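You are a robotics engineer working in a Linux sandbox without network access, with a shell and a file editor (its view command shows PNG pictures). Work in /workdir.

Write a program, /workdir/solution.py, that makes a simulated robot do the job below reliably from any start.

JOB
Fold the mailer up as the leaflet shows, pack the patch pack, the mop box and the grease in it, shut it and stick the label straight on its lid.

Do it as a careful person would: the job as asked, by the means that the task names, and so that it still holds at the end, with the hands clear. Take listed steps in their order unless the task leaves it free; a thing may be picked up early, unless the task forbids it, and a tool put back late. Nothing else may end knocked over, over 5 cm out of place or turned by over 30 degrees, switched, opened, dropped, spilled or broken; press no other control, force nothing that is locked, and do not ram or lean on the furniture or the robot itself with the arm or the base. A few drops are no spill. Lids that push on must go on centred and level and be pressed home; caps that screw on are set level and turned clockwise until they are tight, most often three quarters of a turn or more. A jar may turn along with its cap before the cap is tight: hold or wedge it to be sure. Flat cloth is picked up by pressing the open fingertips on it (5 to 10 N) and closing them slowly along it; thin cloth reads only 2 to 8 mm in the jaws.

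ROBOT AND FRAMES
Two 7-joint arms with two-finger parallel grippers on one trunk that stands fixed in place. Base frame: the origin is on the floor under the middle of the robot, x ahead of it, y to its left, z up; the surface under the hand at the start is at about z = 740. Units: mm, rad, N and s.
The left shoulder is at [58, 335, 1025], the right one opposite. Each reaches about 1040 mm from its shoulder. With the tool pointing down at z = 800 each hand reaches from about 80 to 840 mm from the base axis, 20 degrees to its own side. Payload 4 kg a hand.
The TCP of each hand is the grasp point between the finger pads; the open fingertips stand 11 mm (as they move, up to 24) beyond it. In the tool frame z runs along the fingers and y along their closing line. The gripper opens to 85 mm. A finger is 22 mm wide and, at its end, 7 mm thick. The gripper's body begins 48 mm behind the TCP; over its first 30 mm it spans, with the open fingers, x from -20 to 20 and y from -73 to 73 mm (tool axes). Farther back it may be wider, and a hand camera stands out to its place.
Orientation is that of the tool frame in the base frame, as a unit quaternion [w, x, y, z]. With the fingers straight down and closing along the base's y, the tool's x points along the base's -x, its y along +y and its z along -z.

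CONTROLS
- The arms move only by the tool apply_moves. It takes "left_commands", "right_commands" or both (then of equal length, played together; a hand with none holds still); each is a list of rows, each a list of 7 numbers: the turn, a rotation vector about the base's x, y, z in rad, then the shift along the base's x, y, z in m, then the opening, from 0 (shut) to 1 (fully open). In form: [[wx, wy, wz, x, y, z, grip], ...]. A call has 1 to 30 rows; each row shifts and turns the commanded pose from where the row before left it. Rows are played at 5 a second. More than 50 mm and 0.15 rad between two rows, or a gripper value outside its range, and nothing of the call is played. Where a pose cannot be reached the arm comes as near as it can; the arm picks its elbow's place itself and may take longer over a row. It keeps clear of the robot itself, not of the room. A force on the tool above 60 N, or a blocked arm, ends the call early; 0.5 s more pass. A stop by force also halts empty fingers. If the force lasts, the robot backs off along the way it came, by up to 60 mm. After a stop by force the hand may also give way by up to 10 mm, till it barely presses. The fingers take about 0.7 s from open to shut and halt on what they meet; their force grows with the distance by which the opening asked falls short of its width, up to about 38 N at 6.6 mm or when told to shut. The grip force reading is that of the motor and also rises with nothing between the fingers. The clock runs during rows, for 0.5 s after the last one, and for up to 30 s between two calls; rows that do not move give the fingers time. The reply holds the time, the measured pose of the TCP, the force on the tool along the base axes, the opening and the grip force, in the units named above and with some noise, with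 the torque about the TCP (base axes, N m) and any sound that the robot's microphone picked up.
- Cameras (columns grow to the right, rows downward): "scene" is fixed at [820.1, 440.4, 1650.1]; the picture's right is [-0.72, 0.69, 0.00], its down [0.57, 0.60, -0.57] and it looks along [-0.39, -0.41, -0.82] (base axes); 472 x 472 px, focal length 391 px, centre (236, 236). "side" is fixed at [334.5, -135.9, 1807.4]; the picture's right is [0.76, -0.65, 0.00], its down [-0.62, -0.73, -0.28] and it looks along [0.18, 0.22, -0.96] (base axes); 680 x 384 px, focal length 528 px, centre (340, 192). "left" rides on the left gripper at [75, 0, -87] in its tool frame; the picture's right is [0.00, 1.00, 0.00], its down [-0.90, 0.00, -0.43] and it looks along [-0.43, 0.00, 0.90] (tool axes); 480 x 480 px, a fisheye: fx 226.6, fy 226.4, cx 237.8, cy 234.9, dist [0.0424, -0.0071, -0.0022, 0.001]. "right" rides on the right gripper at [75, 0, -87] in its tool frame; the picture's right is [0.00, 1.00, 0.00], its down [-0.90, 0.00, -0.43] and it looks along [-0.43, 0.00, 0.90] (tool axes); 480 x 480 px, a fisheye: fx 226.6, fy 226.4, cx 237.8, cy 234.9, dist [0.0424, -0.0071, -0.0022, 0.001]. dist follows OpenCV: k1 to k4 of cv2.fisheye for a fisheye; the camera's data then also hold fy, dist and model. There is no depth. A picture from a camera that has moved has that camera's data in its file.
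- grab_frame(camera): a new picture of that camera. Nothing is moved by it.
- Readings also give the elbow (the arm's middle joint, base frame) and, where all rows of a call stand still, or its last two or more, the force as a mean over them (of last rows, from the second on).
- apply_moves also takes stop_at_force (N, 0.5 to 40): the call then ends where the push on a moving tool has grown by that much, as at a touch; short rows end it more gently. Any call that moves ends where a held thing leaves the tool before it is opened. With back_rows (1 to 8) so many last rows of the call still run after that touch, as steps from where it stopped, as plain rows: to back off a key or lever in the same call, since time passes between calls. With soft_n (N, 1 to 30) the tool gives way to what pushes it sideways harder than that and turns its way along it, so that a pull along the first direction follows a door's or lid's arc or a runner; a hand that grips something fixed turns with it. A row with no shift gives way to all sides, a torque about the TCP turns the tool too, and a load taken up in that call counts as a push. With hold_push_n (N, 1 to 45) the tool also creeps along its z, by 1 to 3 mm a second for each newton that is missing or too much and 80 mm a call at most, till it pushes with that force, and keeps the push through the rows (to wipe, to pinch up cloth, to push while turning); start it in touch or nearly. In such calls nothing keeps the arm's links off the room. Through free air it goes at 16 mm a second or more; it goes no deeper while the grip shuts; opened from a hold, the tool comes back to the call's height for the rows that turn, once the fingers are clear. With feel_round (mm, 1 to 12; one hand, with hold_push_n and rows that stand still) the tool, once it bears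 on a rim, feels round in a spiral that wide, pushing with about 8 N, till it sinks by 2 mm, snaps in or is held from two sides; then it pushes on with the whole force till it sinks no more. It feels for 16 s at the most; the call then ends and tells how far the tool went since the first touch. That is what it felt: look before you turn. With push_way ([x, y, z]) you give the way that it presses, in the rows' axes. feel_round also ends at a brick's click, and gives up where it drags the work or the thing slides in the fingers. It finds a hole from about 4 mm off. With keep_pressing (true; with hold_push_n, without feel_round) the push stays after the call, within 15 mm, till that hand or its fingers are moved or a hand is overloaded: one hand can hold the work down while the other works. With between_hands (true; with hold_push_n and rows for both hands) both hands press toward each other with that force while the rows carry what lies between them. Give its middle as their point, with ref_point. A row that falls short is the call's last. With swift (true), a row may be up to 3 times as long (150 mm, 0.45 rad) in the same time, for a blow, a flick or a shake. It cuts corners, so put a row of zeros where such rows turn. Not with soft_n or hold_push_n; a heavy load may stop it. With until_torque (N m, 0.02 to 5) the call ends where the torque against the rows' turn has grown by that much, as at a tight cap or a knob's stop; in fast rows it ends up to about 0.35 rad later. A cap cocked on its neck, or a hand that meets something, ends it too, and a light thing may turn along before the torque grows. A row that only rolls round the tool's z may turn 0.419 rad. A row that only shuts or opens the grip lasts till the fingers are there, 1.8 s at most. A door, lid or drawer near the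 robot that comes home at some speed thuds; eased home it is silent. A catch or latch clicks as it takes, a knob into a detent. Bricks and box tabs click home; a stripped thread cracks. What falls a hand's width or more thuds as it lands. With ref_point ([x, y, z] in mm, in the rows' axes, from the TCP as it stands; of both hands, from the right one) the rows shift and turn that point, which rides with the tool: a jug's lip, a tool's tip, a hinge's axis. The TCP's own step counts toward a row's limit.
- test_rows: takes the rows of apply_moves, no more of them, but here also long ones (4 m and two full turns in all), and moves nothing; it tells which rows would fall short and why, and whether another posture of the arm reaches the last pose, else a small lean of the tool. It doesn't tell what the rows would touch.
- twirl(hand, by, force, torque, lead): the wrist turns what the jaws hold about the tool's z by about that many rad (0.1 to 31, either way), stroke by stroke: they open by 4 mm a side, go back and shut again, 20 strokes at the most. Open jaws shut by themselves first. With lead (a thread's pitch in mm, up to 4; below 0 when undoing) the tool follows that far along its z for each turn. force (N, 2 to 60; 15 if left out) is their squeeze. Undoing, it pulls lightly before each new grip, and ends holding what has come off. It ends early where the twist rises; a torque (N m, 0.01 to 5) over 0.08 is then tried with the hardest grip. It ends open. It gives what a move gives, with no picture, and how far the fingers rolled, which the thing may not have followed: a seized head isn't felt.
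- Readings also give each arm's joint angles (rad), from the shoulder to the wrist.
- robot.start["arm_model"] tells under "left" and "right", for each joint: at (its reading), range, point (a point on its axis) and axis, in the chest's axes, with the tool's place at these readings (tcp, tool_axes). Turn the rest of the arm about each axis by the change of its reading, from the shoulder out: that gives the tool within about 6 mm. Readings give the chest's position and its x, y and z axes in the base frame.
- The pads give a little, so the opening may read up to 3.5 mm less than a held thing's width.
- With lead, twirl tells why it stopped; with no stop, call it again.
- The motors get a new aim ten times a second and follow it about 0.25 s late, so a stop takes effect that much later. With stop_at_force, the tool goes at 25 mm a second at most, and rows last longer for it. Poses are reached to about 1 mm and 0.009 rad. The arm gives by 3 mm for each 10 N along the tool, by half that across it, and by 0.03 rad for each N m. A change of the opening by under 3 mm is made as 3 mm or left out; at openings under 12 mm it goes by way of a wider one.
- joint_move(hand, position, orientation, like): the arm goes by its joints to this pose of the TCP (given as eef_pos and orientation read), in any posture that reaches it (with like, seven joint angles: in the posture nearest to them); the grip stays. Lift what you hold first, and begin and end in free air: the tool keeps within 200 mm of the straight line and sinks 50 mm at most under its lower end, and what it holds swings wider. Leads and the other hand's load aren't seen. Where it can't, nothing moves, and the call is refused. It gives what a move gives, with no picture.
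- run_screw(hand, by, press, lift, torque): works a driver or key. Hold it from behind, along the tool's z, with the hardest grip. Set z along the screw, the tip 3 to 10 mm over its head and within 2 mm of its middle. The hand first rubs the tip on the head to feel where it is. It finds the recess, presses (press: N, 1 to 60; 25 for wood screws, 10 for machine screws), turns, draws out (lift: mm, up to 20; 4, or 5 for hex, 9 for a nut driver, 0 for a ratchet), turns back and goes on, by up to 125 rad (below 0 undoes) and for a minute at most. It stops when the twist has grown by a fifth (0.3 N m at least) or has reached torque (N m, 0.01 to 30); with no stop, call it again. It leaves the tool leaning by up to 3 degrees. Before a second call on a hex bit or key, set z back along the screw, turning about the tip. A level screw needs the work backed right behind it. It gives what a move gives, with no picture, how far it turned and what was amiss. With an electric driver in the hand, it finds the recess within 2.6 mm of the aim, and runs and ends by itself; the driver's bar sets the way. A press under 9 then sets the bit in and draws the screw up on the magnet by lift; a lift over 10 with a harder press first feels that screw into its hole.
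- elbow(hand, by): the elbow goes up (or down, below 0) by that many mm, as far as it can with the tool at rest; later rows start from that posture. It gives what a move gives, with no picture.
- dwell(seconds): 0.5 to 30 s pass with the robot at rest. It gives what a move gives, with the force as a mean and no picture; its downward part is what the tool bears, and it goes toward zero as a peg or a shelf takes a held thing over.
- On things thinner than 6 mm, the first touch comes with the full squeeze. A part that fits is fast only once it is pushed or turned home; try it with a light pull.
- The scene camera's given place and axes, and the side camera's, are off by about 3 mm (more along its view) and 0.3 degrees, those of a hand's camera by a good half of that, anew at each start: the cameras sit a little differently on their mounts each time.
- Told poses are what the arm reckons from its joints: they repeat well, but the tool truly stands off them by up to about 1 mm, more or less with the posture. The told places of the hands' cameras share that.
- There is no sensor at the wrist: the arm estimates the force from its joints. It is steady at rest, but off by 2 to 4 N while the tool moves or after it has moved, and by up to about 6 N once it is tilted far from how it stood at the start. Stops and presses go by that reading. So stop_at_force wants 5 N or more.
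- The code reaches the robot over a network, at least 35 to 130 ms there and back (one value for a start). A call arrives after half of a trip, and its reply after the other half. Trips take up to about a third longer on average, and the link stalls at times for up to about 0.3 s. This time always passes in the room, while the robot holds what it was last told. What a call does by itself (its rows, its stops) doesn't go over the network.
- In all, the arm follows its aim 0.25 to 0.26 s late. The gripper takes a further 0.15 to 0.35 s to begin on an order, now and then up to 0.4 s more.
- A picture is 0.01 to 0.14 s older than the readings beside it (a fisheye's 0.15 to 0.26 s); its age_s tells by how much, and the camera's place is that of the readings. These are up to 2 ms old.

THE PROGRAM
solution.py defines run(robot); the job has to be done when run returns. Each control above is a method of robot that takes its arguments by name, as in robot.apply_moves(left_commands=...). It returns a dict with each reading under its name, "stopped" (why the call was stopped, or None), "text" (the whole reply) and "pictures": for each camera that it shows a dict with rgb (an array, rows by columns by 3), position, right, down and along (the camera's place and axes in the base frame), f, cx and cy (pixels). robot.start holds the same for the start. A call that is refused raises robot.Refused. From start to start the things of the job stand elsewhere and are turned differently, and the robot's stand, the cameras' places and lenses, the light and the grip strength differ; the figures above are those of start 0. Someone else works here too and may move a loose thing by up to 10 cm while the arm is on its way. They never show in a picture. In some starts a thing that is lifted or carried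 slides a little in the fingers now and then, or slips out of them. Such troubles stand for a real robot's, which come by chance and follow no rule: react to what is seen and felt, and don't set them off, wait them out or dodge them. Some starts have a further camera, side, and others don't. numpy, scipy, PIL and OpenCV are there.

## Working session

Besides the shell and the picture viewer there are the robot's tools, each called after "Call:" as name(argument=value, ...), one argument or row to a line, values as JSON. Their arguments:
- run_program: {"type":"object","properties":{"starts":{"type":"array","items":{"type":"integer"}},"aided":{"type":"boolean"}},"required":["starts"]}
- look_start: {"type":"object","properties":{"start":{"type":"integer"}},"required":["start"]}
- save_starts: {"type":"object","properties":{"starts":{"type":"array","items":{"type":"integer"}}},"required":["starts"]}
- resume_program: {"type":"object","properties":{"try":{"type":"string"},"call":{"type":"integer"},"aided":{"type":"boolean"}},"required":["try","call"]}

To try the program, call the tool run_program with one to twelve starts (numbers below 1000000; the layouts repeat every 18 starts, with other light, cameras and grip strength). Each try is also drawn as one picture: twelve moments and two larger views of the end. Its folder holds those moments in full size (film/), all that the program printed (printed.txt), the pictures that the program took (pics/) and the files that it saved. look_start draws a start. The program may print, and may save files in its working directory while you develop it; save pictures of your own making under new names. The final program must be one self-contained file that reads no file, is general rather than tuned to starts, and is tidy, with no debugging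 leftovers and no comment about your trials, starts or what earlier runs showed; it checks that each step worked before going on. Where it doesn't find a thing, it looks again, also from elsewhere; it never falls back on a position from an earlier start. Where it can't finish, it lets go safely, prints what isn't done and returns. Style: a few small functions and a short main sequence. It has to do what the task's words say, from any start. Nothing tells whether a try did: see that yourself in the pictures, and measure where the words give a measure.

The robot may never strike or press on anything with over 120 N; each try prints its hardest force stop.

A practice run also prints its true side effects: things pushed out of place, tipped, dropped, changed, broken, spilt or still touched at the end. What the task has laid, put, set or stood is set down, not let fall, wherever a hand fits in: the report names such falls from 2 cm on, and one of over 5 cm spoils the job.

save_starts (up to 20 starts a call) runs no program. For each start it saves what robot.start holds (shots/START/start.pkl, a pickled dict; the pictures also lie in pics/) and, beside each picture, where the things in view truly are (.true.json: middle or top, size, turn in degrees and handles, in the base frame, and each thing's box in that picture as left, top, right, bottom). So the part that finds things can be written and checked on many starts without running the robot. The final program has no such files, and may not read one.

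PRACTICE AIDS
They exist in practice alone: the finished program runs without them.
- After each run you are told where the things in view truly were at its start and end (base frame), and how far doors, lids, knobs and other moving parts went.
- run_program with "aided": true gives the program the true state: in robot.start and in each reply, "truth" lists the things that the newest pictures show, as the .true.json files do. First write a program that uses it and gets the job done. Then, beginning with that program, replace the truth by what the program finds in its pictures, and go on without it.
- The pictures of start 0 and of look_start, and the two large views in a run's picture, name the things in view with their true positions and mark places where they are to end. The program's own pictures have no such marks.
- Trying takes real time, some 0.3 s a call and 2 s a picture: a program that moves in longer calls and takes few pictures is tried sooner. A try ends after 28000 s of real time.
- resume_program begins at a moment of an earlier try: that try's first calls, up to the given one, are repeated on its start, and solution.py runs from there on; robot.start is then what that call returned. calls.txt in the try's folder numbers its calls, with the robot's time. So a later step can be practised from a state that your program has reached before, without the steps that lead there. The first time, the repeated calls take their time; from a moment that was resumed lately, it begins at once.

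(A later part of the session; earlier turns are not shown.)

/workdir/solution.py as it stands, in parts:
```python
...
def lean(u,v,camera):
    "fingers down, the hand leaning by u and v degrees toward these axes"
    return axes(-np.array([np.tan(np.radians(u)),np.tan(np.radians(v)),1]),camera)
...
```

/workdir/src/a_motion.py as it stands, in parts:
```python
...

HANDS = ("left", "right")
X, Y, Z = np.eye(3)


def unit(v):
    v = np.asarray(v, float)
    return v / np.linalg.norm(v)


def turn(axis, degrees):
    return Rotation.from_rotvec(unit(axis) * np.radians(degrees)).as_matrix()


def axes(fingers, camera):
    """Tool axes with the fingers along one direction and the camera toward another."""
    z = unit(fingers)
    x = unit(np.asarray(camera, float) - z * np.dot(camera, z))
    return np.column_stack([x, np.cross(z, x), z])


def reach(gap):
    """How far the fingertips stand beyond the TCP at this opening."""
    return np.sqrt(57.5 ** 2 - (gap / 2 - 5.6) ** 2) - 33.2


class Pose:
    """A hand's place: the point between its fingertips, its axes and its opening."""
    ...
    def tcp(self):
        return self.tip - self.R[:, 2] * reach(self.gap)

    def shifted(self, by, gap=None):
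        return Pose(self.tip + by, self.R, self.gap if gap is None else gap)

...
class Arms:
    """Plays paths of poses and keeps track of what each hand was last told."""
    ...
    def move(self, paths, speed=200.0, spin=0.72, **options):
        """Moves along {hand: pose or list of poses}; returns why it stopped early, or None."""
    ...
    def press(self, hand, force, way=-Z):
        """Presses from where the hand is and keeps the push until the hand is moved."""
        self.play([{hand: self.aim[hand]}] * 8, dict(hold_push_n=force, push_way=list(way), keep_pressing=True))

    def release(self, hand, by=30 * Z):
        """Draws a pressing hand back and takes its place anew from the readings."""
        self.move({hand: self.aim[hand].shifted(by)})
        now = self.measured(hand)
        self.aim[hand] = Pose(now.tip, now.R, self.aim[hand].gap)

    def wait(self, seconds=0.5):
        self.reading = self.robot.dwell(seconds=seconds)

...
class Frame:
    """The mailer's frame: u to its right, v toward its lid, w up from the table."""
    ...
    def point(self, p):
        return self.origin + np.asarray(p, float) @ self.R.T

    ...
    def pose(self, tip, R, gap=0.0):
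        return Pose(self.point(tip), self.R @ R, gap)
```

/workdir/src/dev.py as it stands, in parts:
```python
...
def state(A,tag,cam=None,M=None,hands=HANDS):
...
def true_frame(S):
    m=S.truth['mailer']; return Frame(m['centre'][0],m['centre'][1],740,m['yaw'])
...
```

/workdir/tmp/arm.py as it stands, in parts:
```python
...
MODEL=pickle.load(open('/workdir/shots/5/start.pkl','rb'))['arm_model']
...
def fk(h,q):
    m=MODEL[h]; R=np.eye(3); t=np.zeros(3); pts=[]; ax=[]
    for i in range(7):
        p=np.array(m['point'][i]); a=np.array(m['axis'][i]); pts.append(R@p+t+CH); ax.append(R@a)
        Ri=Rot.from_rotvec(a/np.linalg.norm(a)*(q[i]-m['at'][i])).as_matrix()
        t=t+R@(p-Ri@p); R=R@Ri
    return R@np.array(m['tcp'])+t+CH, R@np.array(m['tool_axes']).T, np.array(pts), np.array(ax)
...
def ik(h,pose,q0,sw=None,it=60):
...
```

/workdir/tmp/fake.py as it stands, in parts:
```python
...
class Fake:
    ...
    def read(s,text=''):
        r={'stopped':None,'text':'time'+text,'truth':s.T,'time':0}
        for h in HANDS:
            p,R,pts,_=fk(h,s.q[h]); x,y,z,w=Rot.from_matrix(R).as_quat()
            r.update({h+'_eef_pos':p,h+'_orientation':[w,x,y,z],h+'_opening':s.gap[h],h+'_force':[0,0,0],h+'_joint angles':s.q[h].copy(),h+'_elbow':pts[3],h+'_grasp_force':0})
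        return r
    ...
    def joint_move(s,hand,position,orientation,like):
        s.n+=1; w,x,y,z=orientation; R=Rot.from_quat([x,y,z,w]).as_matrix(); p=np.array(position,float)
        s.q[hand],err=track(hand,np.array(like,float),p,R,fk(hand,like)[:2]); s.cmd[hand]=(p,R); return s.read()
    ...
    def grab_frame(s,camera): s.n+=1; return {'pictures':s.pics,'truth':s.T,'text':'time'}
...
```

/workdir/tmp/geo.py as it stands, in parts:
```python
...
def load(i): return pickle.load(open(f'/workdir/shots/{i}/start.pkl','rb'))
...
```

```bash
cd /workdir; cat tmp/arm.py; python3 - <<'E'
import sys; sys.path.insert(0,'tmp')
from arm import *
print(np.round(MODEL['left']['range'],2).tolist())
for i in range(18):
    d=pickle.load(open(f'shots/{i}/start.pkl','rb'))
    print(i,np.round(d['left_eef_pos']),np.round(d['right_eef_pos']),np.round(d['left_joint angles'],1)[[0,2,6]],np.round(d['right_joint angles'],1)[[0,2,6]],np.round(d['chest position']), list(d['pictures']))
E
```

```text
import sys; sys.path.insert(0,'/workdir/src'); sys.path.insert(0,'/workdir/tmp')
import numpy as np, pickle
from scipy.spatial.transform import Rotation as Rot
from a_motion import *
from hand import *
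MODEL=pickle.load(open('/workdir/shots/5/start.pkl','rb'))['arm_model']
CH=np.array([0,0,1024.8])
def fk(h,q):
    m=MODEL[h]; R=np.eye(3); t=np.zeros(3); pts=[]; ax=[]
    for i in range(7):
        p=np.array(m['point'][i]); a=np.array(m['axis'][i]); pts.append(R@p+t+CH); ax.append(R@a)
        Ri=Rot.from_rotvec(a/np.linalg.norm(a)*(q[i]-m['at'][i])).as_matrix()
        t=t+R@(p-Ri@p); R=R@Ri
    return R@np.array(m['tcp'])+t+CH, R@np.array(m['tool_axes']).T, np.array(pts), np.array(ax)
def swivel(h,pts):
    S,E,W=pts[1],pts[3],pts[5]; d=unit(W-S); up=unit(Z-d*d[2]); out=np.cross(up,d)*(1 if h=='left' else -1); e=E-S
    return np.degrees(np.arctan2(e@out,e@up))
def ik(h,pose,q0,sw=None,it=60):
    q=np.array(q0,float)
    for _ in range(it):
        p,R,pts,ax=fk(h,q)
        e=np.r_[(pose.tcp-p)/300,Rot.from_matrix(pose.R@R.T).as_rotvec()]
        J=np.vstack([np.cross(ax,p-pts).T/300,ax.T])
        if sw is not None:
            s0=swivel(h,pts); g=[(swivel(h,fk(h,q+1e-4*np.eye(7)[i])[2])-s0)/1e-4 if i<4 else 0 for i in range(7)]
            J=np.vstack([J,np.radians(g)]); e=np.r_[e,np.radians(sw-s0)]
        if np.abs(e).max()<2e-4: break
        dq=J.T@np.linalg.solve(J@J.T+1e-4*np.eye(len(e)),e); q+=dq*min(1,.3/np.abs(dq).max())
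    return q,np.abs(e).max()
def segdist(a,b,c,d):
    s=np.linspace(0,1,25)[:,None]; P=a+s*(b-a); Q=c+s*(d-c); return np.linalg.norm(P[:,None]-Q[None],axis=2).min()
def chain(h,q):
    p,R,pts,ax=fk(h,q); return [pts[1],pts[3],pts[5],p-R[:,2]*90]
def armdist(ql,qr):
    a,b=chain('left',ql),chain('right',qr)
    return min((segdist(a[i],a[i+1],b[j],b[j+1]),'UFH'[i]+'UFH'[j]) for i in range(3) for j in range(3))
if __name__=='__main__':
    np.set_printoptions(precision=2,suppress=True,linewidth=200)
    for n,name,r in pickle.load(open(sys.argv[1]+'/log.pkl','rb')):
        if len(sys.argv)>2 and str(n) not in sys.argv[2:]: continue
        s=f'{n:3d} '
        for h in HANDS:
            q=r[h+'_joint angles']; p,R,pts,ax=fk(h,q)
            s+=f"{np.array(q)} sw{swivel(h,pts):4.0f} d{np.linalg.norm(pts[5]-pts[1]):4.0f} Ey{pts[3][1]:5.0f} | "
        d=armdist(r['left_joint angles'],r['right_joint angles']); print(s,f'{d[0]:.0f}{d[1]}')
[[-3.05, 3.05], [-2.2, 2.2], [-3.05, 3.05], [0.03, 2.53], [-3.05, 3.05], [-2.04, 2.04], [-3.05, 3.05]]
0 [ 496.  222. 1030.] [ 438. -136. 1075.] [-0.3 -0.9  2.5] [-0.  -0.7  2.5] [   0.    0. 1025.] ['scene', 'right', 'left', 'side']
1 [ 507.  195. 1013.] [ 531. -272.  981.] [-0.2 -0.8  2.5] [-0.5 -1.   2.6] [   0.   -0. 1025.] ['scene', 'right', 'left', 'side']
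2 [ 517.  169. 1028.] [ 511. -186. 1050.] [-0.  -0.6  2.6] [-0.2 -0.8  2.5] [   0.   -0. 1025.] ['scene', 'right', 'left', 'side']
3 [562. 277. 976.] [ 514. -174. 1039.] [-0.5 -1.2  2.5] [-0.1 -0.8  2.5] [   0.    0. 1025.] ['scene', 'right', 'left', 'side']
4 [ 467.  278. 1052.] [ 505. -201. 1008.] [-0.6 -1.2  2.6] [-0.3 -0.9  2.5] [  -0.    0. 1025.] ['scene', 'right', 'left', 'side']
5 [ 447.  110. 1067.] [ 532. -332. 1005.] [ 0.2 -0.4  2.5] [-0.6 -1.2  2.6] [   0.    0. 1025.] ['scene', 'right', 'left', 'side']
6 [ 472.  268. 1056.] [ 435. -149. 1050.] [-0.5 -1.   2.6] [-0.1 -0.7  2.5] [  -0.    0. 1025.] ['scene', 'right', 'left', 'side']
7 [ 466.  281. 1042.] [ 507. -197. 1043.] [-0.7 -1.2  2.5] [-0.2 -0.8  2.5] [   0.   -0. 1025.] ['scene', 'right', 'left', 'side']
8 [575.  80. 992.] [ 528. -408. 1030.] [ 0.2 -0.5  2.5] [ 0.5  1.3 -2.4] [   0.    0. 1025.] ['scene', 'right', 'left', 'side']
9 [ 440.  134. 1076.] [ 490. -235.  990.] [ 0.1 -0.5  2.5] [-0.4 -1.   2.5] [   0.    0. 1025.] ['scene', 'right', 'left', 'side']
10 [ 448.  105. 1040.] [ 467. -278. 1057.] [ 0.2 -0.4  2.5] [-0.7 -1.4  2.4] [   0.   -0. 1025.] ['scene', 'right', 'left', 'side']
11 [ 491.  231. 1056.] [ 504. -202. 1006.] [-0.  -0.4  2.8] [-0.3 -0.9  2.5] [   0.    0. 1025.] ['scene', 'right', 'left', 'side']
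12 [ 421.  186. 1085.] [ 503. -206. 1028.] [-0.  -0.5  2.6] [-0.3 -0.9  2.5] [   0.   -0. 1025.] ['scene', 'right', 'left', 'side']
13 [ 452.   84. 1049.] [ 559. -364. 1010.] [ 0.3 -0.4  2.5] [ 0.4  0.9 -2.7] [  -0.    0. 1025.] ['scene', 'right', 'left', 'side']
14 [ 450.   93. 1070.] [ 500. -376. 1014.] [ 0.3 -0.4  2.5] [ 0.5  0.9 -2.7] [  -0.    0. 1025.] ['scene', 'right', 'left', 'side']
15 [ 484.  336. 1051.] [ 443. -122. 1066.] [ 0.8  1.2 -2.7] [ 0.  -0.7  2.4] [  -0.   -0. 1025.] ['scene', 'right', 'left', 'side']
16 [508. 191. 998.] [ 515. -267. 1022.] [-0.1 -0.6  2.6] [-0.5 -1.   2.6] [   0.   -0. 1025.] ['scene', 'right', 'left', 'side']
17 [ 474.  266. 1004.] [ 509. -193. 1019.] [-0.3 -0.7  2.7] [-0.2 -0.9  2.5] [  -0.   -0. 1025.] ['scene', 'right', 'left', 'side']
```

```bash
cd /workdir; python3 - <<'E'
import sys; sys.path.insert(0,'tmp')
from arm import *
np.set_printoptions(precision=2,suppress=True,linewidth=200)
for h,s in (('left',1),('right',-1)):
  for tip in ([480,s*250,1020],[430,s*280,1030]):
    for sw in (0,10):
        q,e=ik(h,Pose(tip,axes(-Z,X)),[0,.4,0,1.4,0,1.3,0],sw); print(h,tip,sw,q,e<1e-3)
E
sed -n 1,30p runs/022_start9/calls.txt | cut -c1-150; ls runs/022_start9/pics | head -5; ls runs/022_start9/pics | wc -l
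```

```text
left [480, 250, 1020] 0 [ 0.2   0.29  0.02  1.51 -0.01  1.33 -0.18] True
left [480, 250, 1020] 10 [-0.12  0.33 -0.43  1.5   0.14  1.34 -0.32] True
left [430, 280, 1030] 0 [ 0.15  0.16  0.02  1.65 -0.    1.33 -0.13] True
left [430, 280, 1030] 10 [-0.39  0.22 -0.64  1.64  0.13  1.33 -0.27] True
right [480, -250, 1020] 0 [ 0.2   0.29  0.02  1.51 -0.01  1.33 -0.18] True
right [480, -250, 1020] 10 [-0.12  0.33 -0.43  1.5   0.14  1.34 -0.32] True
right [430, -280, 1030] 0 [ 0.15  0.16  0.02  1.65 -0.    1.33 -0.13] True
right [430, -280, 1030] 10 [-0.39  0.22 -0.64  1.64  0.13  1.33 -0.27] True
1 4.4 s apply_moves
2 5.6 s apply_moves
3 7.8 s apply_moves
4 7.9 s grab_frame
5 9.5 s apply_moves
6 12.3 s apply_moves
7 13.9 s apply_moves
8 21.4 s apply_moves
9 22.3 s apply_moves
10 23.1 s apply_moves
11 24.3 s apply_moves
12 25.7 s apply_moves
13 28.7 s apply_moves
14 28.8 s grab_frame
15 32.7 s apply_moves
16 35.7 s apply_moves
17 38.7 s apply_moves
18 49.3 s dwell
19 52.1 s apply_moves
20 54.9 s apply_moves
21 75.5 s dwell
22 78.3 s apply_moves
23 81.1 s apply_moves
24 111.7 s dwell
25 114.5 s apply_moves
26 117.3 s apply_moves
27 147.9 s dwell
28 178.5 s dwell
29 181.1 s apply_moves
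30 201.7 s dwell
000_left.json
000_left.png
000_right.json
000_right.png
000_scene.json
24
```

```bash
cd /workdir; cat > mk.sh <<'E'
#!/bin/bash
cd /workdir; cat src/[a-z]_*.py src/dev.py "$1" > solution.py; python3 -m py_compile solution.py
E
python3 - <<'E'
import re
p='src/a_motion.py'; s=open(p).read()
s=s.replace('''    def wait(self, seconds=0.5):''','''    def go_home(self, hand):
        """Takes a hand, by its joints, to a high place before its shoulder with the elbow up."""
        home = Pose([430, -280 * SIDE[hand], 1030], axes(-Z, X), self.aim[hand].gap)
        x, y, z, w = Rotation.from_matrix(home.R).as_quat()
        self.reading = self.robot.joint_move(hand=hand, position=home.tcp.tolist(), orientation=[w, x, y, z],
                                             like=[0.15, 0.16, 0, 1.65, 0, 1.33, -0.13])
        self.aim[hand] = home

    def wait(self, seconds=0.5):''')
s=s.replace('''HANDS = ("left", "right")
''','''HANDS = ("left", "right")
SIDE = {"left": -1, "right": 1}
OTHER = {"left": "right", "right": "left"}
''')
s=s.replace('''def reach(gap):''','''def lean(u, v, camera):
    """Tool axes with the fingers down and the hand leaning by these degrees toward +x and +y."""
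    return axes(-np.array([np.tan(np.radians(u)), np.tan(np.radians(v)), 1]), camera)


def polar(degrees):
    return np.cos(np.radians(degrees)), np.sin(np.radians(degrees))


def sweep(first, last, step=8):
    return np.linspace(first, last, int(abs(last - first) // step) + 2)


def reach(gap):''')
open(p,'w').write(s)
E
cat > src/d_fold.py <<'E'


# ---------------------------------------------------------------- folding the tray

def against(box, point, normal, R, gap=0.0):
    """The pose in which the fingertips just touch a plane at this point of the mailer's frame."""
    n = unit(normal)
    return box.pose(np.asarray(point) + n * (11 * abs(R[:, 0] @ n) + (gap / 2 + 7.3) * abs(R[:, 1] @ n)), R, gap)


def inward(hand, by=25):
    """Tool axes for a hand that leans to its own side with its camera toward the middle."""
    return lean(SIDE[hand] * by, 0, -SIDE[hand] * X)


def aside(box, hand, gap=0.0):
    """A waiting place above the hand's own side of the mailer."""
    return box.pose([SIDE[hand] * 230, -30, 170], inward(hand, 20), gap)


def hold_down(arms, box, hand, u, v, gap, force=28):
    """Presses the blank onto the table with two fingertips."""
    spot = [against(box, [u, v, height], Z, inward(hand), gap) for height in (110, 30, 6)]
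    arms.move({hand: spot[:2]})
    arms.move({hand: spot[2]}, speed=60)
    arms.press(hand, force)


def rock_blank(arms, box):
    """Creases the blank behind its floor, so that both ends can stand off the table."""
    R = axes(-Z, Y)

    def edge(angle, radius):
        cos, sin = polar(angle)
        return box.pose([40, 45.5 - radius * cos, radius * sin - 1], R, 20)

    arms.move({"right": [box.pose([40, -135, height], R, 20) for height in (120, 10)]})
    hold_down(arms, box, "left", 10, 108, 70, 20)
    arms.move({"right": [edge(0, 178), edge(0, 160)]}, speed=40)
    arms.move({"right": [edge(angle, 160) for angle in sweep(5, 60, 5)]}, speed=100)
    note('rocked')  #D
    arms.move({"right": [edge(angle, 160) for angle in (50, 40, 30)] + [edge(25, 205)]}, speed=150)
    note('let go')  #D
    R = lean(0, -38, -X)
    arms.move({"right": [box.pose([45, -160, 60], axes(-Z, -X)), box.pose([45, -150, 20], R), box.pose([45, -98, 7], R)]})
    arms.release("left", 60 * Z)
    spot = [against(box, [0, 44, height], Z, inward("left"), 14) for height in (65, 45, 6)]
    arms.move({"left": spot[:2]})
    arms.move({"left": spot[2]}, speed=50)
    arms.press("left", 28)
    note('propped', 'right')  #D


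def fold_front(arms, box):
    """Folds the front wall well past upright, from where it springs back to nearly upright."""
    def push(angle):
        cos, sin = polar(angle)
        R = lean(np.interp(angle, [60, 150], [0, 15]), np.interp(angle, [60, 150], [-38, -20]), -X)
        n = np.array([0, -sin, -cos])
        return against(box, np.array([45, -56.5 - 45 * cos, 1.4 + 45 * sin]) + 1.4 * n, n, R)

    arms.move({"right": [push(angle) for angle in sweep(25, 144)]}, speed=120)
    arms.wait(8)
    note('front over', 'left')  #D
    arms.move({"right": [push(angle) for angle in sweep(144, 60)] + [push(60).shifted(110 * Z), aside(box, "right")]})
    arms.release("left", 100 * Z)
    note('front done', 'left')  #D


def swing_lid(arms, box, first, last):
    """Swings the back wall and lid forward by a finger behind the left wing, and lets them spring back."""
    R = lean(-45, 0, X)

    def behind(angle, u=-118):
        cos, sin = polar(angle)
        n = np.array([0, sin, -cos])
        return against(box, np.array([u, 56.5 + 120 * cos, 1.4 + 120 * sin]) + 1.4 * n, n, R)

    arms.move({"left": [behind(first, -170).shifted(100 * Z), behind(first, -170), behind(first)]})
    arms.move({"left": [behind(angle) for angle in sweep(first, last)]}, speed=160)
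    arms.wait(4 if last < 120 else 8)
    note(f'back at {last}', 'right')  #D
    rest = 0.6 * last - 25
    arms.move({"left": [behind(angle) for angle in sweep(last, rest)] + [behind(rest, -180)]})
    note('back let go', 'right')  #D


def fold_back(arms, box):
    arms.move({"left": aside(box, "left")})
    hold_down(arms, box, "right", 0, -5, 40)
    swing_lid(arms, box, 4, 88)
    arms.release("right", 100 * Z)
    box = locate()
    hold_down(arms, box, "right", 195, 0, 75, 30)
    swing_lid(arms, box, 30, 138)
    arms.release("right", 100 * Z)
    arms.move({hand: aside(box, hand) for hand in HANDS})


def wall_grip(box, hand, gap, height=25):
    """The pose of a hand round the front wall, on its own side of the middle."""
    tilt = turn(X, 3)
    return box.pose([0, -56.5, 0] + tilt @ [SIDE[hand] * 45, 0, height], tilt @ inward(hand), gap)


def take_wall(arms, box, hand):
    arms.move({hand: [wall_grip(box, hand, 44, 120), wall_grip(box, hand, 44)]})
    arms.move({hand: [wall_grip(box, hand, 0)]}, speed=100)
    arms.wait()


def leave_wall(arms, box, hand):
    arms.move({hand: [wall_grip(box, hand, 0), wall_grip(box, hand, 30)]})
    arms.wait()
    arms.move({hand: [wall_grip(box, hand, 30, 120), aside(box, hand)]})


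def fold_flap(arms, box, hand, hinge, end, radius, last):
    """Turns an ear or wing in about its upright hinge; end is -1 at the front, 1 at the back."""
    s = SIDE[hand]

    def push(angle, off=0.0):
        cos, sin = polar(angle)
        swing = turn(Z, -s * end * np.interp(angle, [30, 150], [0, 35]) * (end > 0))
        n = np.array([s * sin, end * cos, 0])
        return against(box, hinge + radius * np.array([s * cos, -end * sin, 0]) + (1.4 + off) * n, n, swing @ inward(hand, 45))

    start = push(0, 16)
    arms.move({hand: [start.shifted(box.R @ [s * 45, 0, 45]), start] + [push(angle) for angle in sweep(0, last, 12)]}, speed=150)
    arms.wait(3)
    note(f'flap {hand} {end} over', hand)  #D
    arms.move({hand: [push(angle) for angle in sweep(last, 75, 15)] + [push(75).shifted(box.R @ [s * 60, 0, 20])]})
    note(f'flap {hand} {end} rest', hand)  #D


def fold_ears(arms, box, hand):
    s = SIDE[hand]
    arms.move({OTHER[hand]: wall_grip(box, OTHER[hand], 0, 21)})
    fold_flap(arms, box, hand, np.array([s * 95, -57.8, 26]), -1, 38, 150)
    arms.move({hand: box.pose([s * 190, 40, 70], inward(hand, 45))})
    fold_flap(arms, box, hand, np.array([s * 95, 60.5, 26]), 1, 38, 150)
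    arms.move({hand: aside(box, hand)})
E
cat > tmp/m.py <<'E'
def main(S):
    global note, locate
    A=Arms(S); F=[true_frame(S)]
    def locate():
        S.grab_frame(camera='left'); F[0]=true_frame(S); return F[0]
    def note(tag,cam=None): state(A,tag,cam,F[0])
    for h in HANDS: A.go_home(h)
    box=locate()
    rock_blank(A,box); fold_front(A,locate()); fold_back(A,locate()); note('walls','left right')
    work=Frame(560,60,740,-90)
    for hand in ('left','right'):
        box=locate(); take_wall(A,box,OTHER[hand]); note('gripped',hand)
        A.move({OTHER[hand]:wall_grip(work,OTHER[hand],0,26),hand:aside(work,hand)},speed=80); F[0]=work; note('carried',hand)
        fold_ears(A,work,hand)
        if hand=='left': leave_wall(A,work,OTHER[hand])
E
./mk.sh tmp/m.py; python3 tmp/fake.py 7
```

```text
  <4> r [ 0.9  0.8 -0.1  1.7  0.1  0.7 -1.1] sw5
  <5> l [-0.   1.  -0.5  1.4 -0.1  0.8  1.5] sw23
  <6> l [-0.   1.  -0.5  1.4 -0.1  0.7  1.5] sw23
  <7> l [-0.   1.  -0.5  1.4 -0.1  0.7  1.5] sw23
  <8> r [ 0.8  0.8 -0.1  1.7  0.1  0.7 -1.1] sw5
  <9> r [ 0.7  0.7 -0.1  1.3  0.1  1.1 -0.9] sw6
-- rocked
  <10> r [ 0.8  0.6 -0.1  1.6  0.1  0.9 -1.1] sw5
-- let go
  <11> r [ 1.4  0.8  0.1  2.   1.3  0.6 -1. ] sw-5
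  <12> l [-0.   0.9 -0.5  1.4 -0.1  0.8  1.5] sw22
  <13> l [-0.1  0.8 -0.5  1.6 -0.1  0.7  1.5] sw22
  <14> l [-0.1  0.9 -0.5  1.6 -0.1  0.6  1.5] sw23
  <15> l [-0.1  0.9 -0.5  1.6 -0.1  0.6  1.5] sw23
-- propped
  <17> r [ 0.8  0.7 -0.1  1.9  1.1  0.2 -0.4] sw4
-- front over
  <19> r [-0.3  0.4 -0.7  1.9 -0.1  0.8  1.2] sw17
  <20> l [-0.1  0.7 -0.5  1.6 -0.1  0.8  1.5] sw21
-- front done
  <22> l [-0.6  0.5 -0.5  1.7 -0.1  1.1  1.8] sw17
  <23> r [ 0.3  0.9 -0.5  1.6  0.   0.4  0.9] sw21
  <24> r [ 0.3  0.9 -0.5  1.6  0.   0.4  0.9] sw21
  <25> r [ 0.3  0.9 -0.5  1.6  0.   0.4  0.9] sw21
  <26> l [-0.4  1.3 -0.6  1.  -0.2  1.1  1.9] sw34
  <27> l [-0.6  1.  -0.7  1.5 -0.3  1.   1.9] sw31
-- back at 88
  <29> l [-0.5  1.3 -0.6  0.9 -0.2  1.3  1.9] sw33
-- back let go
  <30> r [ 0.3  0.7 -0.5  1.6  0.   0.6  0.9] sw20
  <32> r [-0.2  0.8 -0.6  2.   0.   0.3  1.2] sw25
  <33> r [-0.2  0.9 -0.6  2.   0.   0.3  1.2] sw25
  <34> r [-0.2  0.9 -0.6  2.   0.   0.3  1.2] sw25
  <35> l [-0.4  1.2 -0.6  1.  -0.2  1.1  1.9] sw33
  <36> l [-0.7  0.9 -0.7  1.8 -0.3  0.8  2. ] sw32
-- back at 138
  <38> l [-0.5  1.1 -0.6  1.1 -0.2  1.2  1.9] sw32
-- back let go
  <39> r [-0.2  0.6 -0.7  1.9 -0.   0.5  1.2] sw24
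  <40> l [-0.6  0.5 -0.5  1.7 -0.1  1.1  1.8] sw17 | r [-0.3  0.4 -0.7  1.9 -0.1  0.8  1.2] sw18
-- walls
  <42> r [ 0.3  0.8 -0.5  1.9  0.1  0.2  0.8] sw19
  <43> r [ 0.3  0.8 -0.5  1.9  0.1  0.2  0.8] sw19
-- gripped
  <45> l [-0.5  0.6 -0.5  1.6 -0.1  1.   1.7] sw17 | r [ 0.1  0.9 -0.6  1.7  0.2  0.4  1. ] sw26
-- carried
  <46> r [ 0.1  0.9 -0.6  1.7  0.2  0.4  1. ] sw26
  <47> l [-0.5  1.1 -0.7  1.8 -0.4  0.6  2. ] sw35
-- flap left -1 over
  <49> l [-0.7  1.  -0.7  1.7 -0.3  0.8  2. ] sw32
-- flap left -1 rest
  <50> l [-0.6  1.1 -0.6  1.4 -0.3  1.   2. ] sw32
  <51> l [-0.6  1.1 -0.9  2.  -0.6 -0.2  1.8] sw48 lj6=0.01
-- flap left 1 over
  <53> l [-0.7  1.  -0.7  1.7 -0.4  0.6  1.9] sw33 lj6=0.03
-- flap left 1 rest
  <54> l [-0.5  0.6 -0.5  1.6 -0.1  1.   1.7] sw16
  <55> r [ 0.1  0.9 -0.6  1.7  0.2  0.4  1. ] sw26
  <57> r [-0.4  0.6 -0.7  1.6  0.1  1.   1.3] sw25 wall=-421.6
  <59> l [-0.3  0.8 -0.6  2.1 -0.2  0.3  1.7] sw22
  <60> l [-0.3  0.8 -0.6  2.1 -0.2  0.3  1.7] sw22
-- gripped
  <62> l [-0.1  0.8 -0.5  1.9 -0.2  0.4  1.6] sw20 | r [-0.4  0.6 -0.7  1.6  0.1  1.   1.3] sw25 wall=-421.6
-- carried
  <63> l [-0.1  0.8 -0.5  1.9 -0.2  0.4  1.6] sw20
  <64> r [-0.3  1.1 -0.9  1.7 -0.1  0.4  1.5] sw44 wall=-552.81
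-- flap right -1 over
  <66> r [-0.6  1.1 -0.9  1.7 -0.   0.5  1.6] sw45 wall=-538.05
-- flap right -1 rest
  <67> r [-0.5  1.1 -0.9  1.5 -0.   0.8  1.6] sw45 wall=-532.18
  <68> r [-0.2  1.1 -0.8  1.9 -0.3 -0.3  1.3] sw40 rj6=0.02 wall=-512.75
-- flap right 1 over
  <70> r [-0.5  1.1 -0.9  1.7 -0.1  0.4  1.5] sw44 rj6=0.05 wall=-530.93
-- flap right 1 rest
  <71> r [-0.3  0.6 -0.7  1.6  0.1  0.9  1.3] sw24 wall=-498.37
```

```bash
cd /workdir; cat > tmp/post.py <<'E'
import sys; sys.path.insert(0,'tmp')
from arm import *
G={}; exec(open('solution.py').read(),G); globals().update({k:v for k,v in G.items() if not k.startswith('__')})
np.set_printoptions(precision=2,suppress=True,linewidth=200)
W=Frame(560,60,740,-90); F=Frame(450,60,740,-90)
def show(n,h,p):
    print(n,h)
    for sw in (-25,-10,5):
        q,e=ik(h,p,[.5,.7,0,1.7,0,.8,1.0],sw); pts=fk(h,q)[2]; print('   ',sw,q,'' if e<1e-3 else 'FAIL',np.round(pts[3]),np.round(pts[5]))
for h in HANDS:
    s=SIDE[h]
    show('aside',h,aside(W,h))
    show('grip',h,wall_grip(W,h,0))
    show('ear0',h,W.pose([s*133,-75,26],inward(h,45)))
    show('earB1',h,W.pose([s*60,25,26],turn(Z,-s*35)@inward(h,45)))
    show('rod0',h,W.pose([s*200,-45,10],lean(0,-45,Y)))
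    show('rod1',h,W.pose([s*70,-25,66],lean(s*35,-25,Y)))
    show('rod2',h,W.pose([s*95,-25,20],lean(0,-25,Y)))
E
python3 tmp/post.py
```

```text
aside left
    -25 [ 0.33  0.6   0.77  1.63 -0.76  1.3   2.25]  [ 292.  259. 1369.] [ 530.  404. 1223.]
    -10 [ 0.07  0.53  0.34  1.62 -0.56  1.17  2.07]  [ 274.  322. 1387.] [ 530.  404. 1223.]
    5 [-0.25  0.53 -0.14  1.61 -0.31  1.08  1.86]  [ 263.  388. 1389.] [ 530.  404. 1223.]
grip left
    -25 [ 0.62  0.8   0.64  1.92 -1.27  0.92  2.44]  [ 313.  158. 1314.] [ 486.  246. 1067.]
    -10 [ 0.38  0.73  0.28  1.91 -1.09  0.7   2.32]  [ 325.  229. 1336.] [ 486.  246. 1067.]
    5 [ 0.12  0.73 -0.11  1.9  -0.77  0.51  2.07]  [ 339.  302. 1339.] [ 486.  246. 1067.]
ear0 left
    -25 [ 0.15  0.94  0.57  1.91 -1.3   1.31  2.86]  [ 400.  286. 1269.] [ 485.  429. 1002.]
    -10 [-0.06  0.88  0.25  1.91 -1.17  1.08  2.78]  [ 385.  356. 1291.] [ 485.  429. 1002.]
    5 [-0.29  0.88 -0.09  1.9  -0.98  0.87  2.64]  [ 368.  429. 1294.] [ 485.  429. 1002.]
earB1 left
    -25 [ 0.45  0.91  0.58  2.07 -1.96  1.06  2.59]  [ 365.  191. 1279.] [ 450.  313. 1002.]
    -10 [ 0.22  0.85  0.26  2.06 -1.96  0.83  2.71]  [ 370.  266. 1302.] [ 450.  313. 1002.]
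    5 [-0.03  0.84 -0.09  2.05 -1.99  0.6   2.86]  [ 373.  344. 1305.] [ 450.  313. 1002.]
rod0 left
    -25 [ 0.71  0.99  0.56  2.58 -3.05  1.07  2.51]  [ 331.  104. 1254.] [279. 260. 986.]
    -10 [ 0.49  0.92  0.25  2.57 -3.24  1.07  2.81]  [ 358.  176. 1278.] [279. 260. 986.]
    5 [ 0.25  0.91 -0.07  2.56 -0.27 -1.12 -0.05]  [ 384.  253. 1282.] [279. 260. 986.]
rod1 left
    -25 [ 0.54  0.75  0.69  2.18 -1.79  0.99  1.39]  [ 310.  186. 1331.] [ 416.  309. 1061.]
    -10 [ 0.28  0.67  0.31  2.17 -1.79  0.74  1.47]  [ 313.  263. 1355.] [ 416.  309. 1061.]
    5 [-0.03  0.66 -0.12  2.16 -1.82  0.49  1.57]  [ 317.  343. 1358.] [ 416.  309. 1061.]
rod2 left
    -25 [ 0.95  0.76  0.68  2.11 -1.64  0.24  1.08]  [ 235.   95. 1327.] [ 394.  155. 1062.]
    -10 [ 0.7   0.68  0.3   2.1  -0.95 -0.02  0.46]  [ 268.  163. 1350.] [ 394.  155. 1062.]
    5 [ 0.4   0.68 -0.12  2.09  1.64  0.27 -2.06]  [ 305.  233. 1353.] [ 394.  155. 1062.]
aside right
    -25 [ 0.59  0.6   0.78  1.64 -0.81  1.23  2.03]  [ 264. -203. 1370.] [ 530. -284. 1223.]
    -10 [ 0.32  0.52  0.35  1.63 -0.59  1.09  1.85]  [ 263. -268. 1388.] [ 530. -284. 1223.]
    5 [ 0.    0.52 -0.14  1.62 -0.33  0.99  1.63]  [ 268. -335. 1390.] [ 530. -284. 1223.]
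grip right
    -25 [ 0.83  0.85  0.62  1.78 -1.29  0.86  2.16]  [ 278.  -99. 1301.] [ 486. -126. 1067.]
    -10 [ 0.62  0.78  0.27  1.77 -1.07  0.65  2.03]  [ 306. -162. 1322.] [ 486. -126. 1067.]
    5 [ 0.38  0.78 -0.1   1.76 -0.71  0.47  1.76]  [ 337. -226. 1325.] [ 486. -126. 1067.]
ear0 right
    -25 [ 0.43  0.94  0.57  1.95 -1.5   1.24  2.75]  [ 372. -193. 1271.] [ 485. -309. 1002.]
    -10 [ 0.22  0.87  0.25  1.94 -1.39  1.    2.72]  [ 377. -265. 1294.] [ 485. -309. 1002.]
    5 [-0.02  0.87 -0.09  1.93 -1.24  0.76  2.64]  [ 381. -341. 1297.] [ 485. -309. 1002.]
earB1 right
    -25 [ 0.73  0.93  0.58  1.99 -2.13  0.91  2.43]  [ 317. -109. 1274.] [ 450. -193. 1002.]
    -10 [ 0.51  0.86  0.25  1.99 -2.17  0.7   2.62]  [ 343. -178. 1297.] [ 450. -193. 1002.]
    5 [ 0.27  0.86 -0.09  1.98 -2.29  0.51  2.88]  [ 368. -250. 1300.] [ 450. -193. 1002.]
rod0 right
    -25 [ 1.13  0.94  0.57  2.39 -3.36  0.65  2.45]  [ 211.  -23. 1269.] [ 279. -140.  986.]
    -10 [ 0.9   0.87  0.26  2.38 -0.5  -0.75 -0.31]  [ 265.  -80. 1294.] [ 279. -140.  986.]
    5 [ 0.65  0.87 -0.08  2.37 -0.69 -0.9  -0.01]  [ 319. -142. 1298.] [ 279. -140.  986.]
rod1 right
    -25 [ 0.84  0.77  0.67  2.09 -1.94  0.83  1.19]  [ 262. -114. 1325.] [ 416. -189. 1061.]
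    -10 [ 0.59  0.69  0.3   2.08 -1.98  0.6   1.34]  [ 287. -185. 1348.] [ 416. -189. 1061.]
    5 [ 0.29  0.69 -0.11  2.07 -2.13  0.37  1.59]  [ 316. -258. 1351.] [ 416. -189. 1061.]
rod2 right
    -25 [ 1.13  0.82  0.63  1.88 -0.66  0.26 -0.13]  [ 198.  -51. 1308.] [ 394.  -35. 1062.]
    -10 [ 0.91  0.76  0.28  1.87  0.45  0.23 -1.16]  [ 244. -105. 1329.] [ 394.  -35. 1062.]
    5 [ 0.65  0.75 -0.11  1.86  1.1   0.4  -1.72]  [ 292. -160. 1332.] [ 394.  -35. 1062.]
```

```bash
cd /workdir; python3 - <<'E'
import sys; sys.path.insert(0,'tmp')
from arm import *
np.set_printoptions(precision=2,suppress=True,linewidth=200)
for h,s in (('left',1),('right',-1)):
    for sw in (-25,-15,-5):
        p=Pose([490,s*230,960],lean(0,s*25,-s*Y))
        q,e=ik(h,p,[.4,.6,.6,1.6,-.7,1.2,2.],sw); print(h,sw,q,e<1e-3,fk(h,q)[2][3])
E
python3 - <<'E'
p='/workdir/src/a_motion.py'; s=open(p).read()
s=s.replace('''        home = Pose([430, -280 * SIDE[hand], 1030], axes(-Z, X), self.aim[hand].gap)
''','''        home = Pose([490, -230 * SIDE[hand], 960], lean(0, -25 * SIDE[hand], SIDE[hand] * Y), self.aim[hand].gap)
''').replace("like=[0.15, 0.16, 0, 1.65, 0, 1.33, -0.13]","like=[0.35, 0.45, 0.55, 1.6, -0.75, 1.25, 1.95]")
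open(p,'w').write(s)
p='/workdir/src/d_fold.py'; s=open(p).read()
s+='''

def tipped(box, hand, degrees):
    """The mailer's frame with the hand's side raised, resting on the opposite edge of its floor."""
    s = SIDE[hand]
    frame, edge = Frame(*box.origin, box.yaw), np.array([-s * 98.3, 0, 0])
    frame.R = box.R @ turn(Y, -s * degrees)
    frame.origin = box.point(edge) - frame.R @ edge
    return frame


def roll_side(arms, box, hand):
    """Raises an outer wall and rolls its inner wall over the ears until the tabs take."""
    s, holder = SIDE[hand], OTHER[hand]

    def lift(angle, v=-48):
        cos, sin = polar(angle)
        tip = [s * (98.3 + 100 * cos + np.interp(angle, [20, 90], [10, 13])), v, 1.4 + 100 * sin - np.interp(angle, [20, 90], [28, 14])]
        return box.pose(tip, lean(s * 30, -35, Y))

    def roll(angle):
        cos, sin = polar(angle)
        out = np.interp(angle, [0, 45, 120, 172], [30, 35, 35, 0])
        R = lean(s * out, np.interp(angle, [0, 60, 150], [-35, -15, -6]), Y)
        u = np.interp(angle, [60, 120], [98.3, 91.5]) - 40 * sin + np.interp(angle, [0, 90, 180], [12, 6, 1.4]) * cos
        w = 59.5 + 40 * cos + np.interp(angle, [0, 90, 180], [0, 4, 0])
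        gap = max(0.0, (101 - u) / polar(out)[0])
        return box.pose([s * (u + gap / 2 * polar(out)[0]), np.interp(angle, [0, 45], [-48, -38]), w - gap / 2 * polar(out)[1]], R, gap)

    under = lift(22, -90)
    arms.move({holder: wall_grip(tipped(box, hand, 9), holder, 0, 23), hand: [under.shifted(90 * Z), under]})
    note('tipped', hand)  #D
    arms.move({hand: lift(22)}, speed=80)
    arms.move({holder: wall_grip(box, holder, 0, 20)}, speed=40)
    note('level', hand)  #D
    for a, b in ((22, 55), (55, 90)):  #D
        arms.move({hand: [lift(angle) for angle in sweep(a, b)]}, speed=120)  #D
        note(f'raised {b}', hand)  #D
    for a, b in ((0, 45), (45, 90), (90, 135), (135, 165), (165, 180)):  #D
        arms.move({hand: [roll(angle) for angle in sweep(a, b)]}, speed=100)  #D
        note(f'rolled {b}', hand)  #D
    arms.move({hand: roll(180).shifted(0, gap=0)})
    arms.wait()
    note('squeezed', hand)  #D
    arms.move({hand: [roll(180).shifted(0, gap=26), roll(180).shifted(0, gap=26), roll(180).shifted(70 * Z, gap=26)]})
    note('side done', hand)  #D
'''
open(p,'w').write(s)
E
cat > tmp/m.py <<'E'
def main(S):
    global note, locate
    A=Arms(S); F=[true_frame(S)]
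    def locate():
        S.grab_frame(camera='left'); F[0]=true_frame(S); return F[0]
    def note(tag,cam=None): state(A,tag,cam,F[0])
    def home(*hs):
        for h in hs or HANDS: A.go_home(h)
    home()
    box=locate()
    rock_blank(A,box); fold_front(A,locate()); home(); fold_back(A,locate()); home(); note('walls','left right')
    work=Frame(560,65,740,-90)
    for hand in ('right','left'):
        box=locate(); take_wall(A,box,OTHER[hand]); note('gripped',hand)
        A.move({OTHER[hand]:wall_grip(work,OTHER[hand],0,26),hand:aside(work,hand)},speed=80); F[0]=work; note('carried',hand)
        fold_ears(A,work,hand)
        if hand=='right': leave_wall(A,work,OTHER[hand]); home()
    home('left'); roll_side(A,work,'left'); leave_wall(A,work,'right'); home()
    box=locate(); take_wall(A,box,'left'); work=F[0]=Frame(560,115,740,-90)
    A.move({'left':wall_grip(work,'left',0,26)},speed=80)
    roll_side(A,work,'right'); leave_wall(A,work,'left'); home()
E
./mk.sh tmp/m.py; python3 tmp/fake.py 7
```

```text
left -25 [ 0.52  0.49  0.92  1.72 -0.8   1.38  2.2 ] True [ 238.42  236.15 1394.26]
left -15 [ 0.33  0.42  0.61  1.71 -0.69  1.28  2.09] True [ 226.72  279.53 1407.91]
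left -5 [ 0.07  0.38  0.23  1.7  -0.56  1.19  1.96] True [ 218.69  325.18 1414.52]
right -25 [ 0.52  0.49  0.92  1.72 -0.8   1.38  2.2 ] True [ 238.42 -236.16 1394.29]
right -15 [ 0.33  0.42  0.61  1.71 -0.69  1.28  2.09] True [ 226.72 -279.55 1407.93]
right -5 [ 0.07  0.38  0.23  1.7  -0.56  1.19  1.96] True [ 218.69 -325.21 1414.55]
  <4> r [ 1.4  0.9  0.8  1.7 -0.8  0.9 -0.4] sw-33
  <5> l [ 0.4  0.9  0.4  1.4 -0.9  1.   2. ] sw-17
  <6> l [ 0.4  1.   0.4  1.4 -0.9  1.   2.1] sw-17
  <7> l [ 0.4  1.   0.4  1.4 -0.9  1.   2.1] sw-17
  <8> r [ 1.3  0.9  0.8  1.7 -0.8  0.9 -0.3] sw-33
  <9> r [ 1.2  0.8  0.9  1.4 -0.6  1.3 -0.4] sw-36 arms=143.07
-- rocked
  <10> r [ 1.5  0.8  0.9  1.7 -0.7  1.  -0.4] sw-33 arms=143.11
-- let go
  <11> r [ 1.8  1.   0.9  2.  -0.2  0.2  0.4] sw-39
  <12> l [ 0.4  0.9  0.4  1.4 -0.9  1.1  2. ] sw-17
  <13> l [ 0.4  0.8  0.4  1.7 -0.9  0.9  2.1] sw-15
  <14> l [ 0.4  0.9  0.3  1.7 -1.   0.9  2.2] sw-14
  <15> l [ 0.4  0.9  0.3  1.7 -1.   0.9  2.2] sw-14
-- propped
  <17> r [ 1.   0.7  0.3  2.  -0.1  0.1  0.8] sw-8 rj6=0.1
-- front over
  <19> r [ 0.6  0.4  0.5  1.9 -0.6  0.9  1.8] sw-10 rj6=0.1
  <20> l [ 0.5  0.7  0.4  1.6 -0.8  1.   2. ] sw-15
-- front done
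  <24> l [ 0.2  0.5  0.6  1.7 -0.6  1.2  2.3] sw-16
  <25> r [ 0.8  0.8  0.3  1.7 -1.   0.7  1.7] sw-12
  <26> r [ 0.8  0.9  0.3  1.7 -1.1  0.6  1.8] sw-11
  <27> r [ 0.8  0.9  0.3  1.7 -1.1  0.6  1.8] sw-11
  <28> l [-0.   1.2  0.3  1.  -1.1  1.4  2.3] sw-15
  <29> l [-0.   0.8  0.3  1.5 -1.   1.4  2.4] sw-14
-- back at 88
  <31> l [-0.1  1.2  0.3  1.  -1.   1.5  2.3] sw-16
-- back let go
  <32> r [ 0.8  0.7  0.4  1.6 -0.9  0.8  1.6] sw-15
  <34> r [ 0.4  0.7  0.3  2.  -1.1  0.7  2.3] sw-11
  <35> r [ 0.4  0.8  0.3  2.  -1.2  0.7  2.3] sw-10
  <36> r [ 0.4  0.8  0.3  2.  -1.2  0.7  2.3] sw-10
  <37> l [-0.   1.1  0.3  1.1 -1.   1.4  2.3] sw-15
  <38> l [-0.   0.8  0.3  1.8 -1.   1.2  2.7] sw-12
-- back at 138
  <40> l [-0.1  1.   0.3  1.1 -1.   1.5  2.3] sw-16
-- back let go
  <41> r [ 0.5  0.6  0.4  1.9 -0.9  0.8  2. ] sw-12
  <42> l [ 0.2  0.5  0.6  1.7 -0.6  1.2  2.3] sw-16 | r [ 0.6  0.4  0.5  1.9 -0.7  0.9  1.8] sw-11
-- walls
  <46> l [ 0.3  0.7  0.3  2.1 -1.2  0.7  2.6] sw-10
  <47> l [ 0.3  0.7  0.3  2.1 -1.1  0.7  2.6] sw-10
-- gripped
  <49> l [ 0.4  0.7  0.3  1.9 -1.1  0.7  2.3] sw-12 | r [ 0.5  0.5  0.5  1.6 -0.7  1.1  1.9] sw-16
-- carried
  <50> l [ 0.4  0.7  0.3  1.9 -1.1  0.7  2.4] sw-12
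  <51> r [ 0.3  0.9  0.2  1.7 -1.4  0.9  2.5] sw-7
-- flap right -1 over
  <53> r [ 0.1  0.9  0.3  1.8 -1.2  1.1  2.6] sw-10
-- flap right -1 rest
  <54> r [ 0.1  0.9  0.3  1.5 -1.1  1.2  2.4] sw-12
  <55> r [ 0.4  0.9  0.2  2.  -2.2  0.6  2.7] sw-6
-- flap right 1 over
  <57> r [ 0.1  0.9  0.2  1.8 -1.4  1.   2.5] sw-9
-- flap right 1 rest
  <58> r [ 0.4  0.5  0.5  1.6 -0.7  1.1  1.9] sw-16
  <59> l [ 0.4  0.7  0.3  1.9 -1.1  0.7  2.4] sw-12
  <61> l [ 0.2  0.6  0.6  1.6 -0.7  1.2  2.2] sw-18
  <65> r [ 0.7  0.7  0.2  2.  -1.2  0.4  2. ] sw-6
  <66> r [ 0.7  0.7  0.2  2.  -1.2  0.4  2. ] sw-6
-- gripped
  <68> l [ 0.2  0.6  0.6  1.6 -0.7  1.2  2.2] sw-18 | r [ 0.6  0.8  0.3  1.8 -1.1  0.6  2. ] sw-10
-- carried
  <69> r [ 0.6  0.8  0.3  1.8 -1.1  0.6  2. ] sw-10
  <70> l [ 0.1  0.9  0.3  1.8 -1.2  1.1  2.6] sw-10
-- flap left -1 over
  <72> l [-0.1  0.9  0.3  1.7 -1.1  1.2  2.6] sw-14
-- flap left -1 rest
  <73> l [-0.1  1.   0.3  1.4 -1.   1.4  2.5] sw-15
  <74> l [ 0.2  0.8  0.2  2.  -1.9  0.8  2.7] sw-8
-- flap left 1 over
  <76> l [-0.1  0.9  0.3  1.7 -1.2  1.1  2.5] sw-13
-- flap left 1 rest
  <77> l [ 0.2  0.6  0.6  1.6 -0.7  1.2  2.2] sw-18
  <79> l [ 0.1  0.9  0.6  2.5 -2.1  1.2  2.2] sw-23 | r [ 0.4  0.8  0.1  1.8 -1.3  0.6  2.3] sw-4 llim=(np.float64(0.0), 4)
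-- tipped
  <80> l [ 0.1  0.9  0.5  2.4 -2.1  1.1  2.1] sw-22 llim=(np.float64(0.05), 4)
  <81> r [ 0.6  0.8  0.3  1.8 -1.1  0.6  2. ] sw-9
-- level
  <82> l [ 0.2  0.7  0.5  2.4 -2.   1.   1.9] sw-18 llim=(np.float64(0.11), 4)
-- raised 55
  <83> l [ 0.4  0.6  0.5  2.4 -2.1  0.8  1.8] sw-15 llim=(np.float64(0.11), 4)
-- raised 90
  <84> l [ 0.3  0.6  0.4  2.1 -1.5  0.8  1.3] sw-13 llim=(np.float64(0.12), 4)
-- rolled 45
  <85> l [ 0.3  0.7  0.4  2.  -1.4  0.9  1.2] sw-15
-- rolled 90
  <86> l [ 0.4  0.8  0.5  1.9 -1.3  0.8  0.9] sw-18
-- rolled 135
  <87> l [ 0.8  0.8  0.7  1.8 -0.9  0.7  0.4] sw-28
-- rolled 165
  <88> l [ 0.9  0.8  0.8  1.8 -0.8  0.7  0.3] sw-31
-- rolled 180
  <89> l [ 0.9  0.8  0.8  1.8 -0.8  0.7  0.3] sw-31
-- squeezed
  <91> l [ 0.9  0.7  0.9  1.8 -0.7  0.9  0.2] sw-33
-- side done
  <92> r [ 0.6  0.8  0.3  1.8 -1.1  0.6  2. ] sw-10
  <94> r [ 0.4  0.5  0.5  1.6 -0.7  1.1  1.9] sw-15
  <98> l [ 0.3  0.7  0.3  2.1 -1.2  0.7  2.6] sw-10
  <99> l [ 0.3  0.7  0.3  2.1 -1.1  0.7  2.6] sw-10
  <101> l [ 0.3  0.7  0.4  1.9 -1.1  0.8  2.4] sw-13
  <102> l [ 0.1  0.8  0.3  1.9 -1.2  0.9  2.6] sw-11 | r [ 0.8  0.9  0.5  2.5 -2.6  1.   1.9] sw-20 rlim=(np.float64(0.03), 4)
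-- tipped
  <103> r [ 0.7  0.9  0.5  2.4 -2.5  0.9  1.9] sw-20 rlim=(np.float64(0.08), 4)
  <104> l [ 0.3  0.7  0.4  1.9 -1.1  0.8  2.5] sw-13
-- level
  <105> r [ 0.8  0.7  0.5  2.3 -2.5  0.7  1.8] sw-16
-- raised 55
  <106> r [ 0.9  0.6  0.4  2.2 -2.6  0.5  1.7] sw-13
-- raised 90
  <107> r [ 0.4  0.7 -0.1  2.  -1.7  0.3  1.1] sw3
-- rolled 45
  <108> r [ 0.4  0.8 -0.1  1.9 -1.4  0.4  0.8] sw3
-- rolled 90
  <109> r [ 0.6  0.8  0.2  1.7 -1.1  0.5  0.4] sw-7
-- rolled 135
  <110> r [ 1.   0.9  0.6  1.5 -0.7  0.8 -0.2] sw-25
-- rolled 165
  <111> r [ 1.   0.9  0.6  1.5 -0.6  0.9 -0.2] sw-28
-- rolled 180
  <112> r [ 1.   0.9  0.6  1.5 -0.6  0.9 -0.2] sw-28
-- squeezed
  <114> r [ 1.1  0.8  0.7  1.4 -0.5  1.  -0.3] sw-29
-- side done
  <115> l [ 0.3  0.7  0.4  1.9 -1.1  0.8  2.4] sw-13
  <117> l [ 0.1  0.6  0.6  1.6 -0.7  1.3  2.3] sw-19
```

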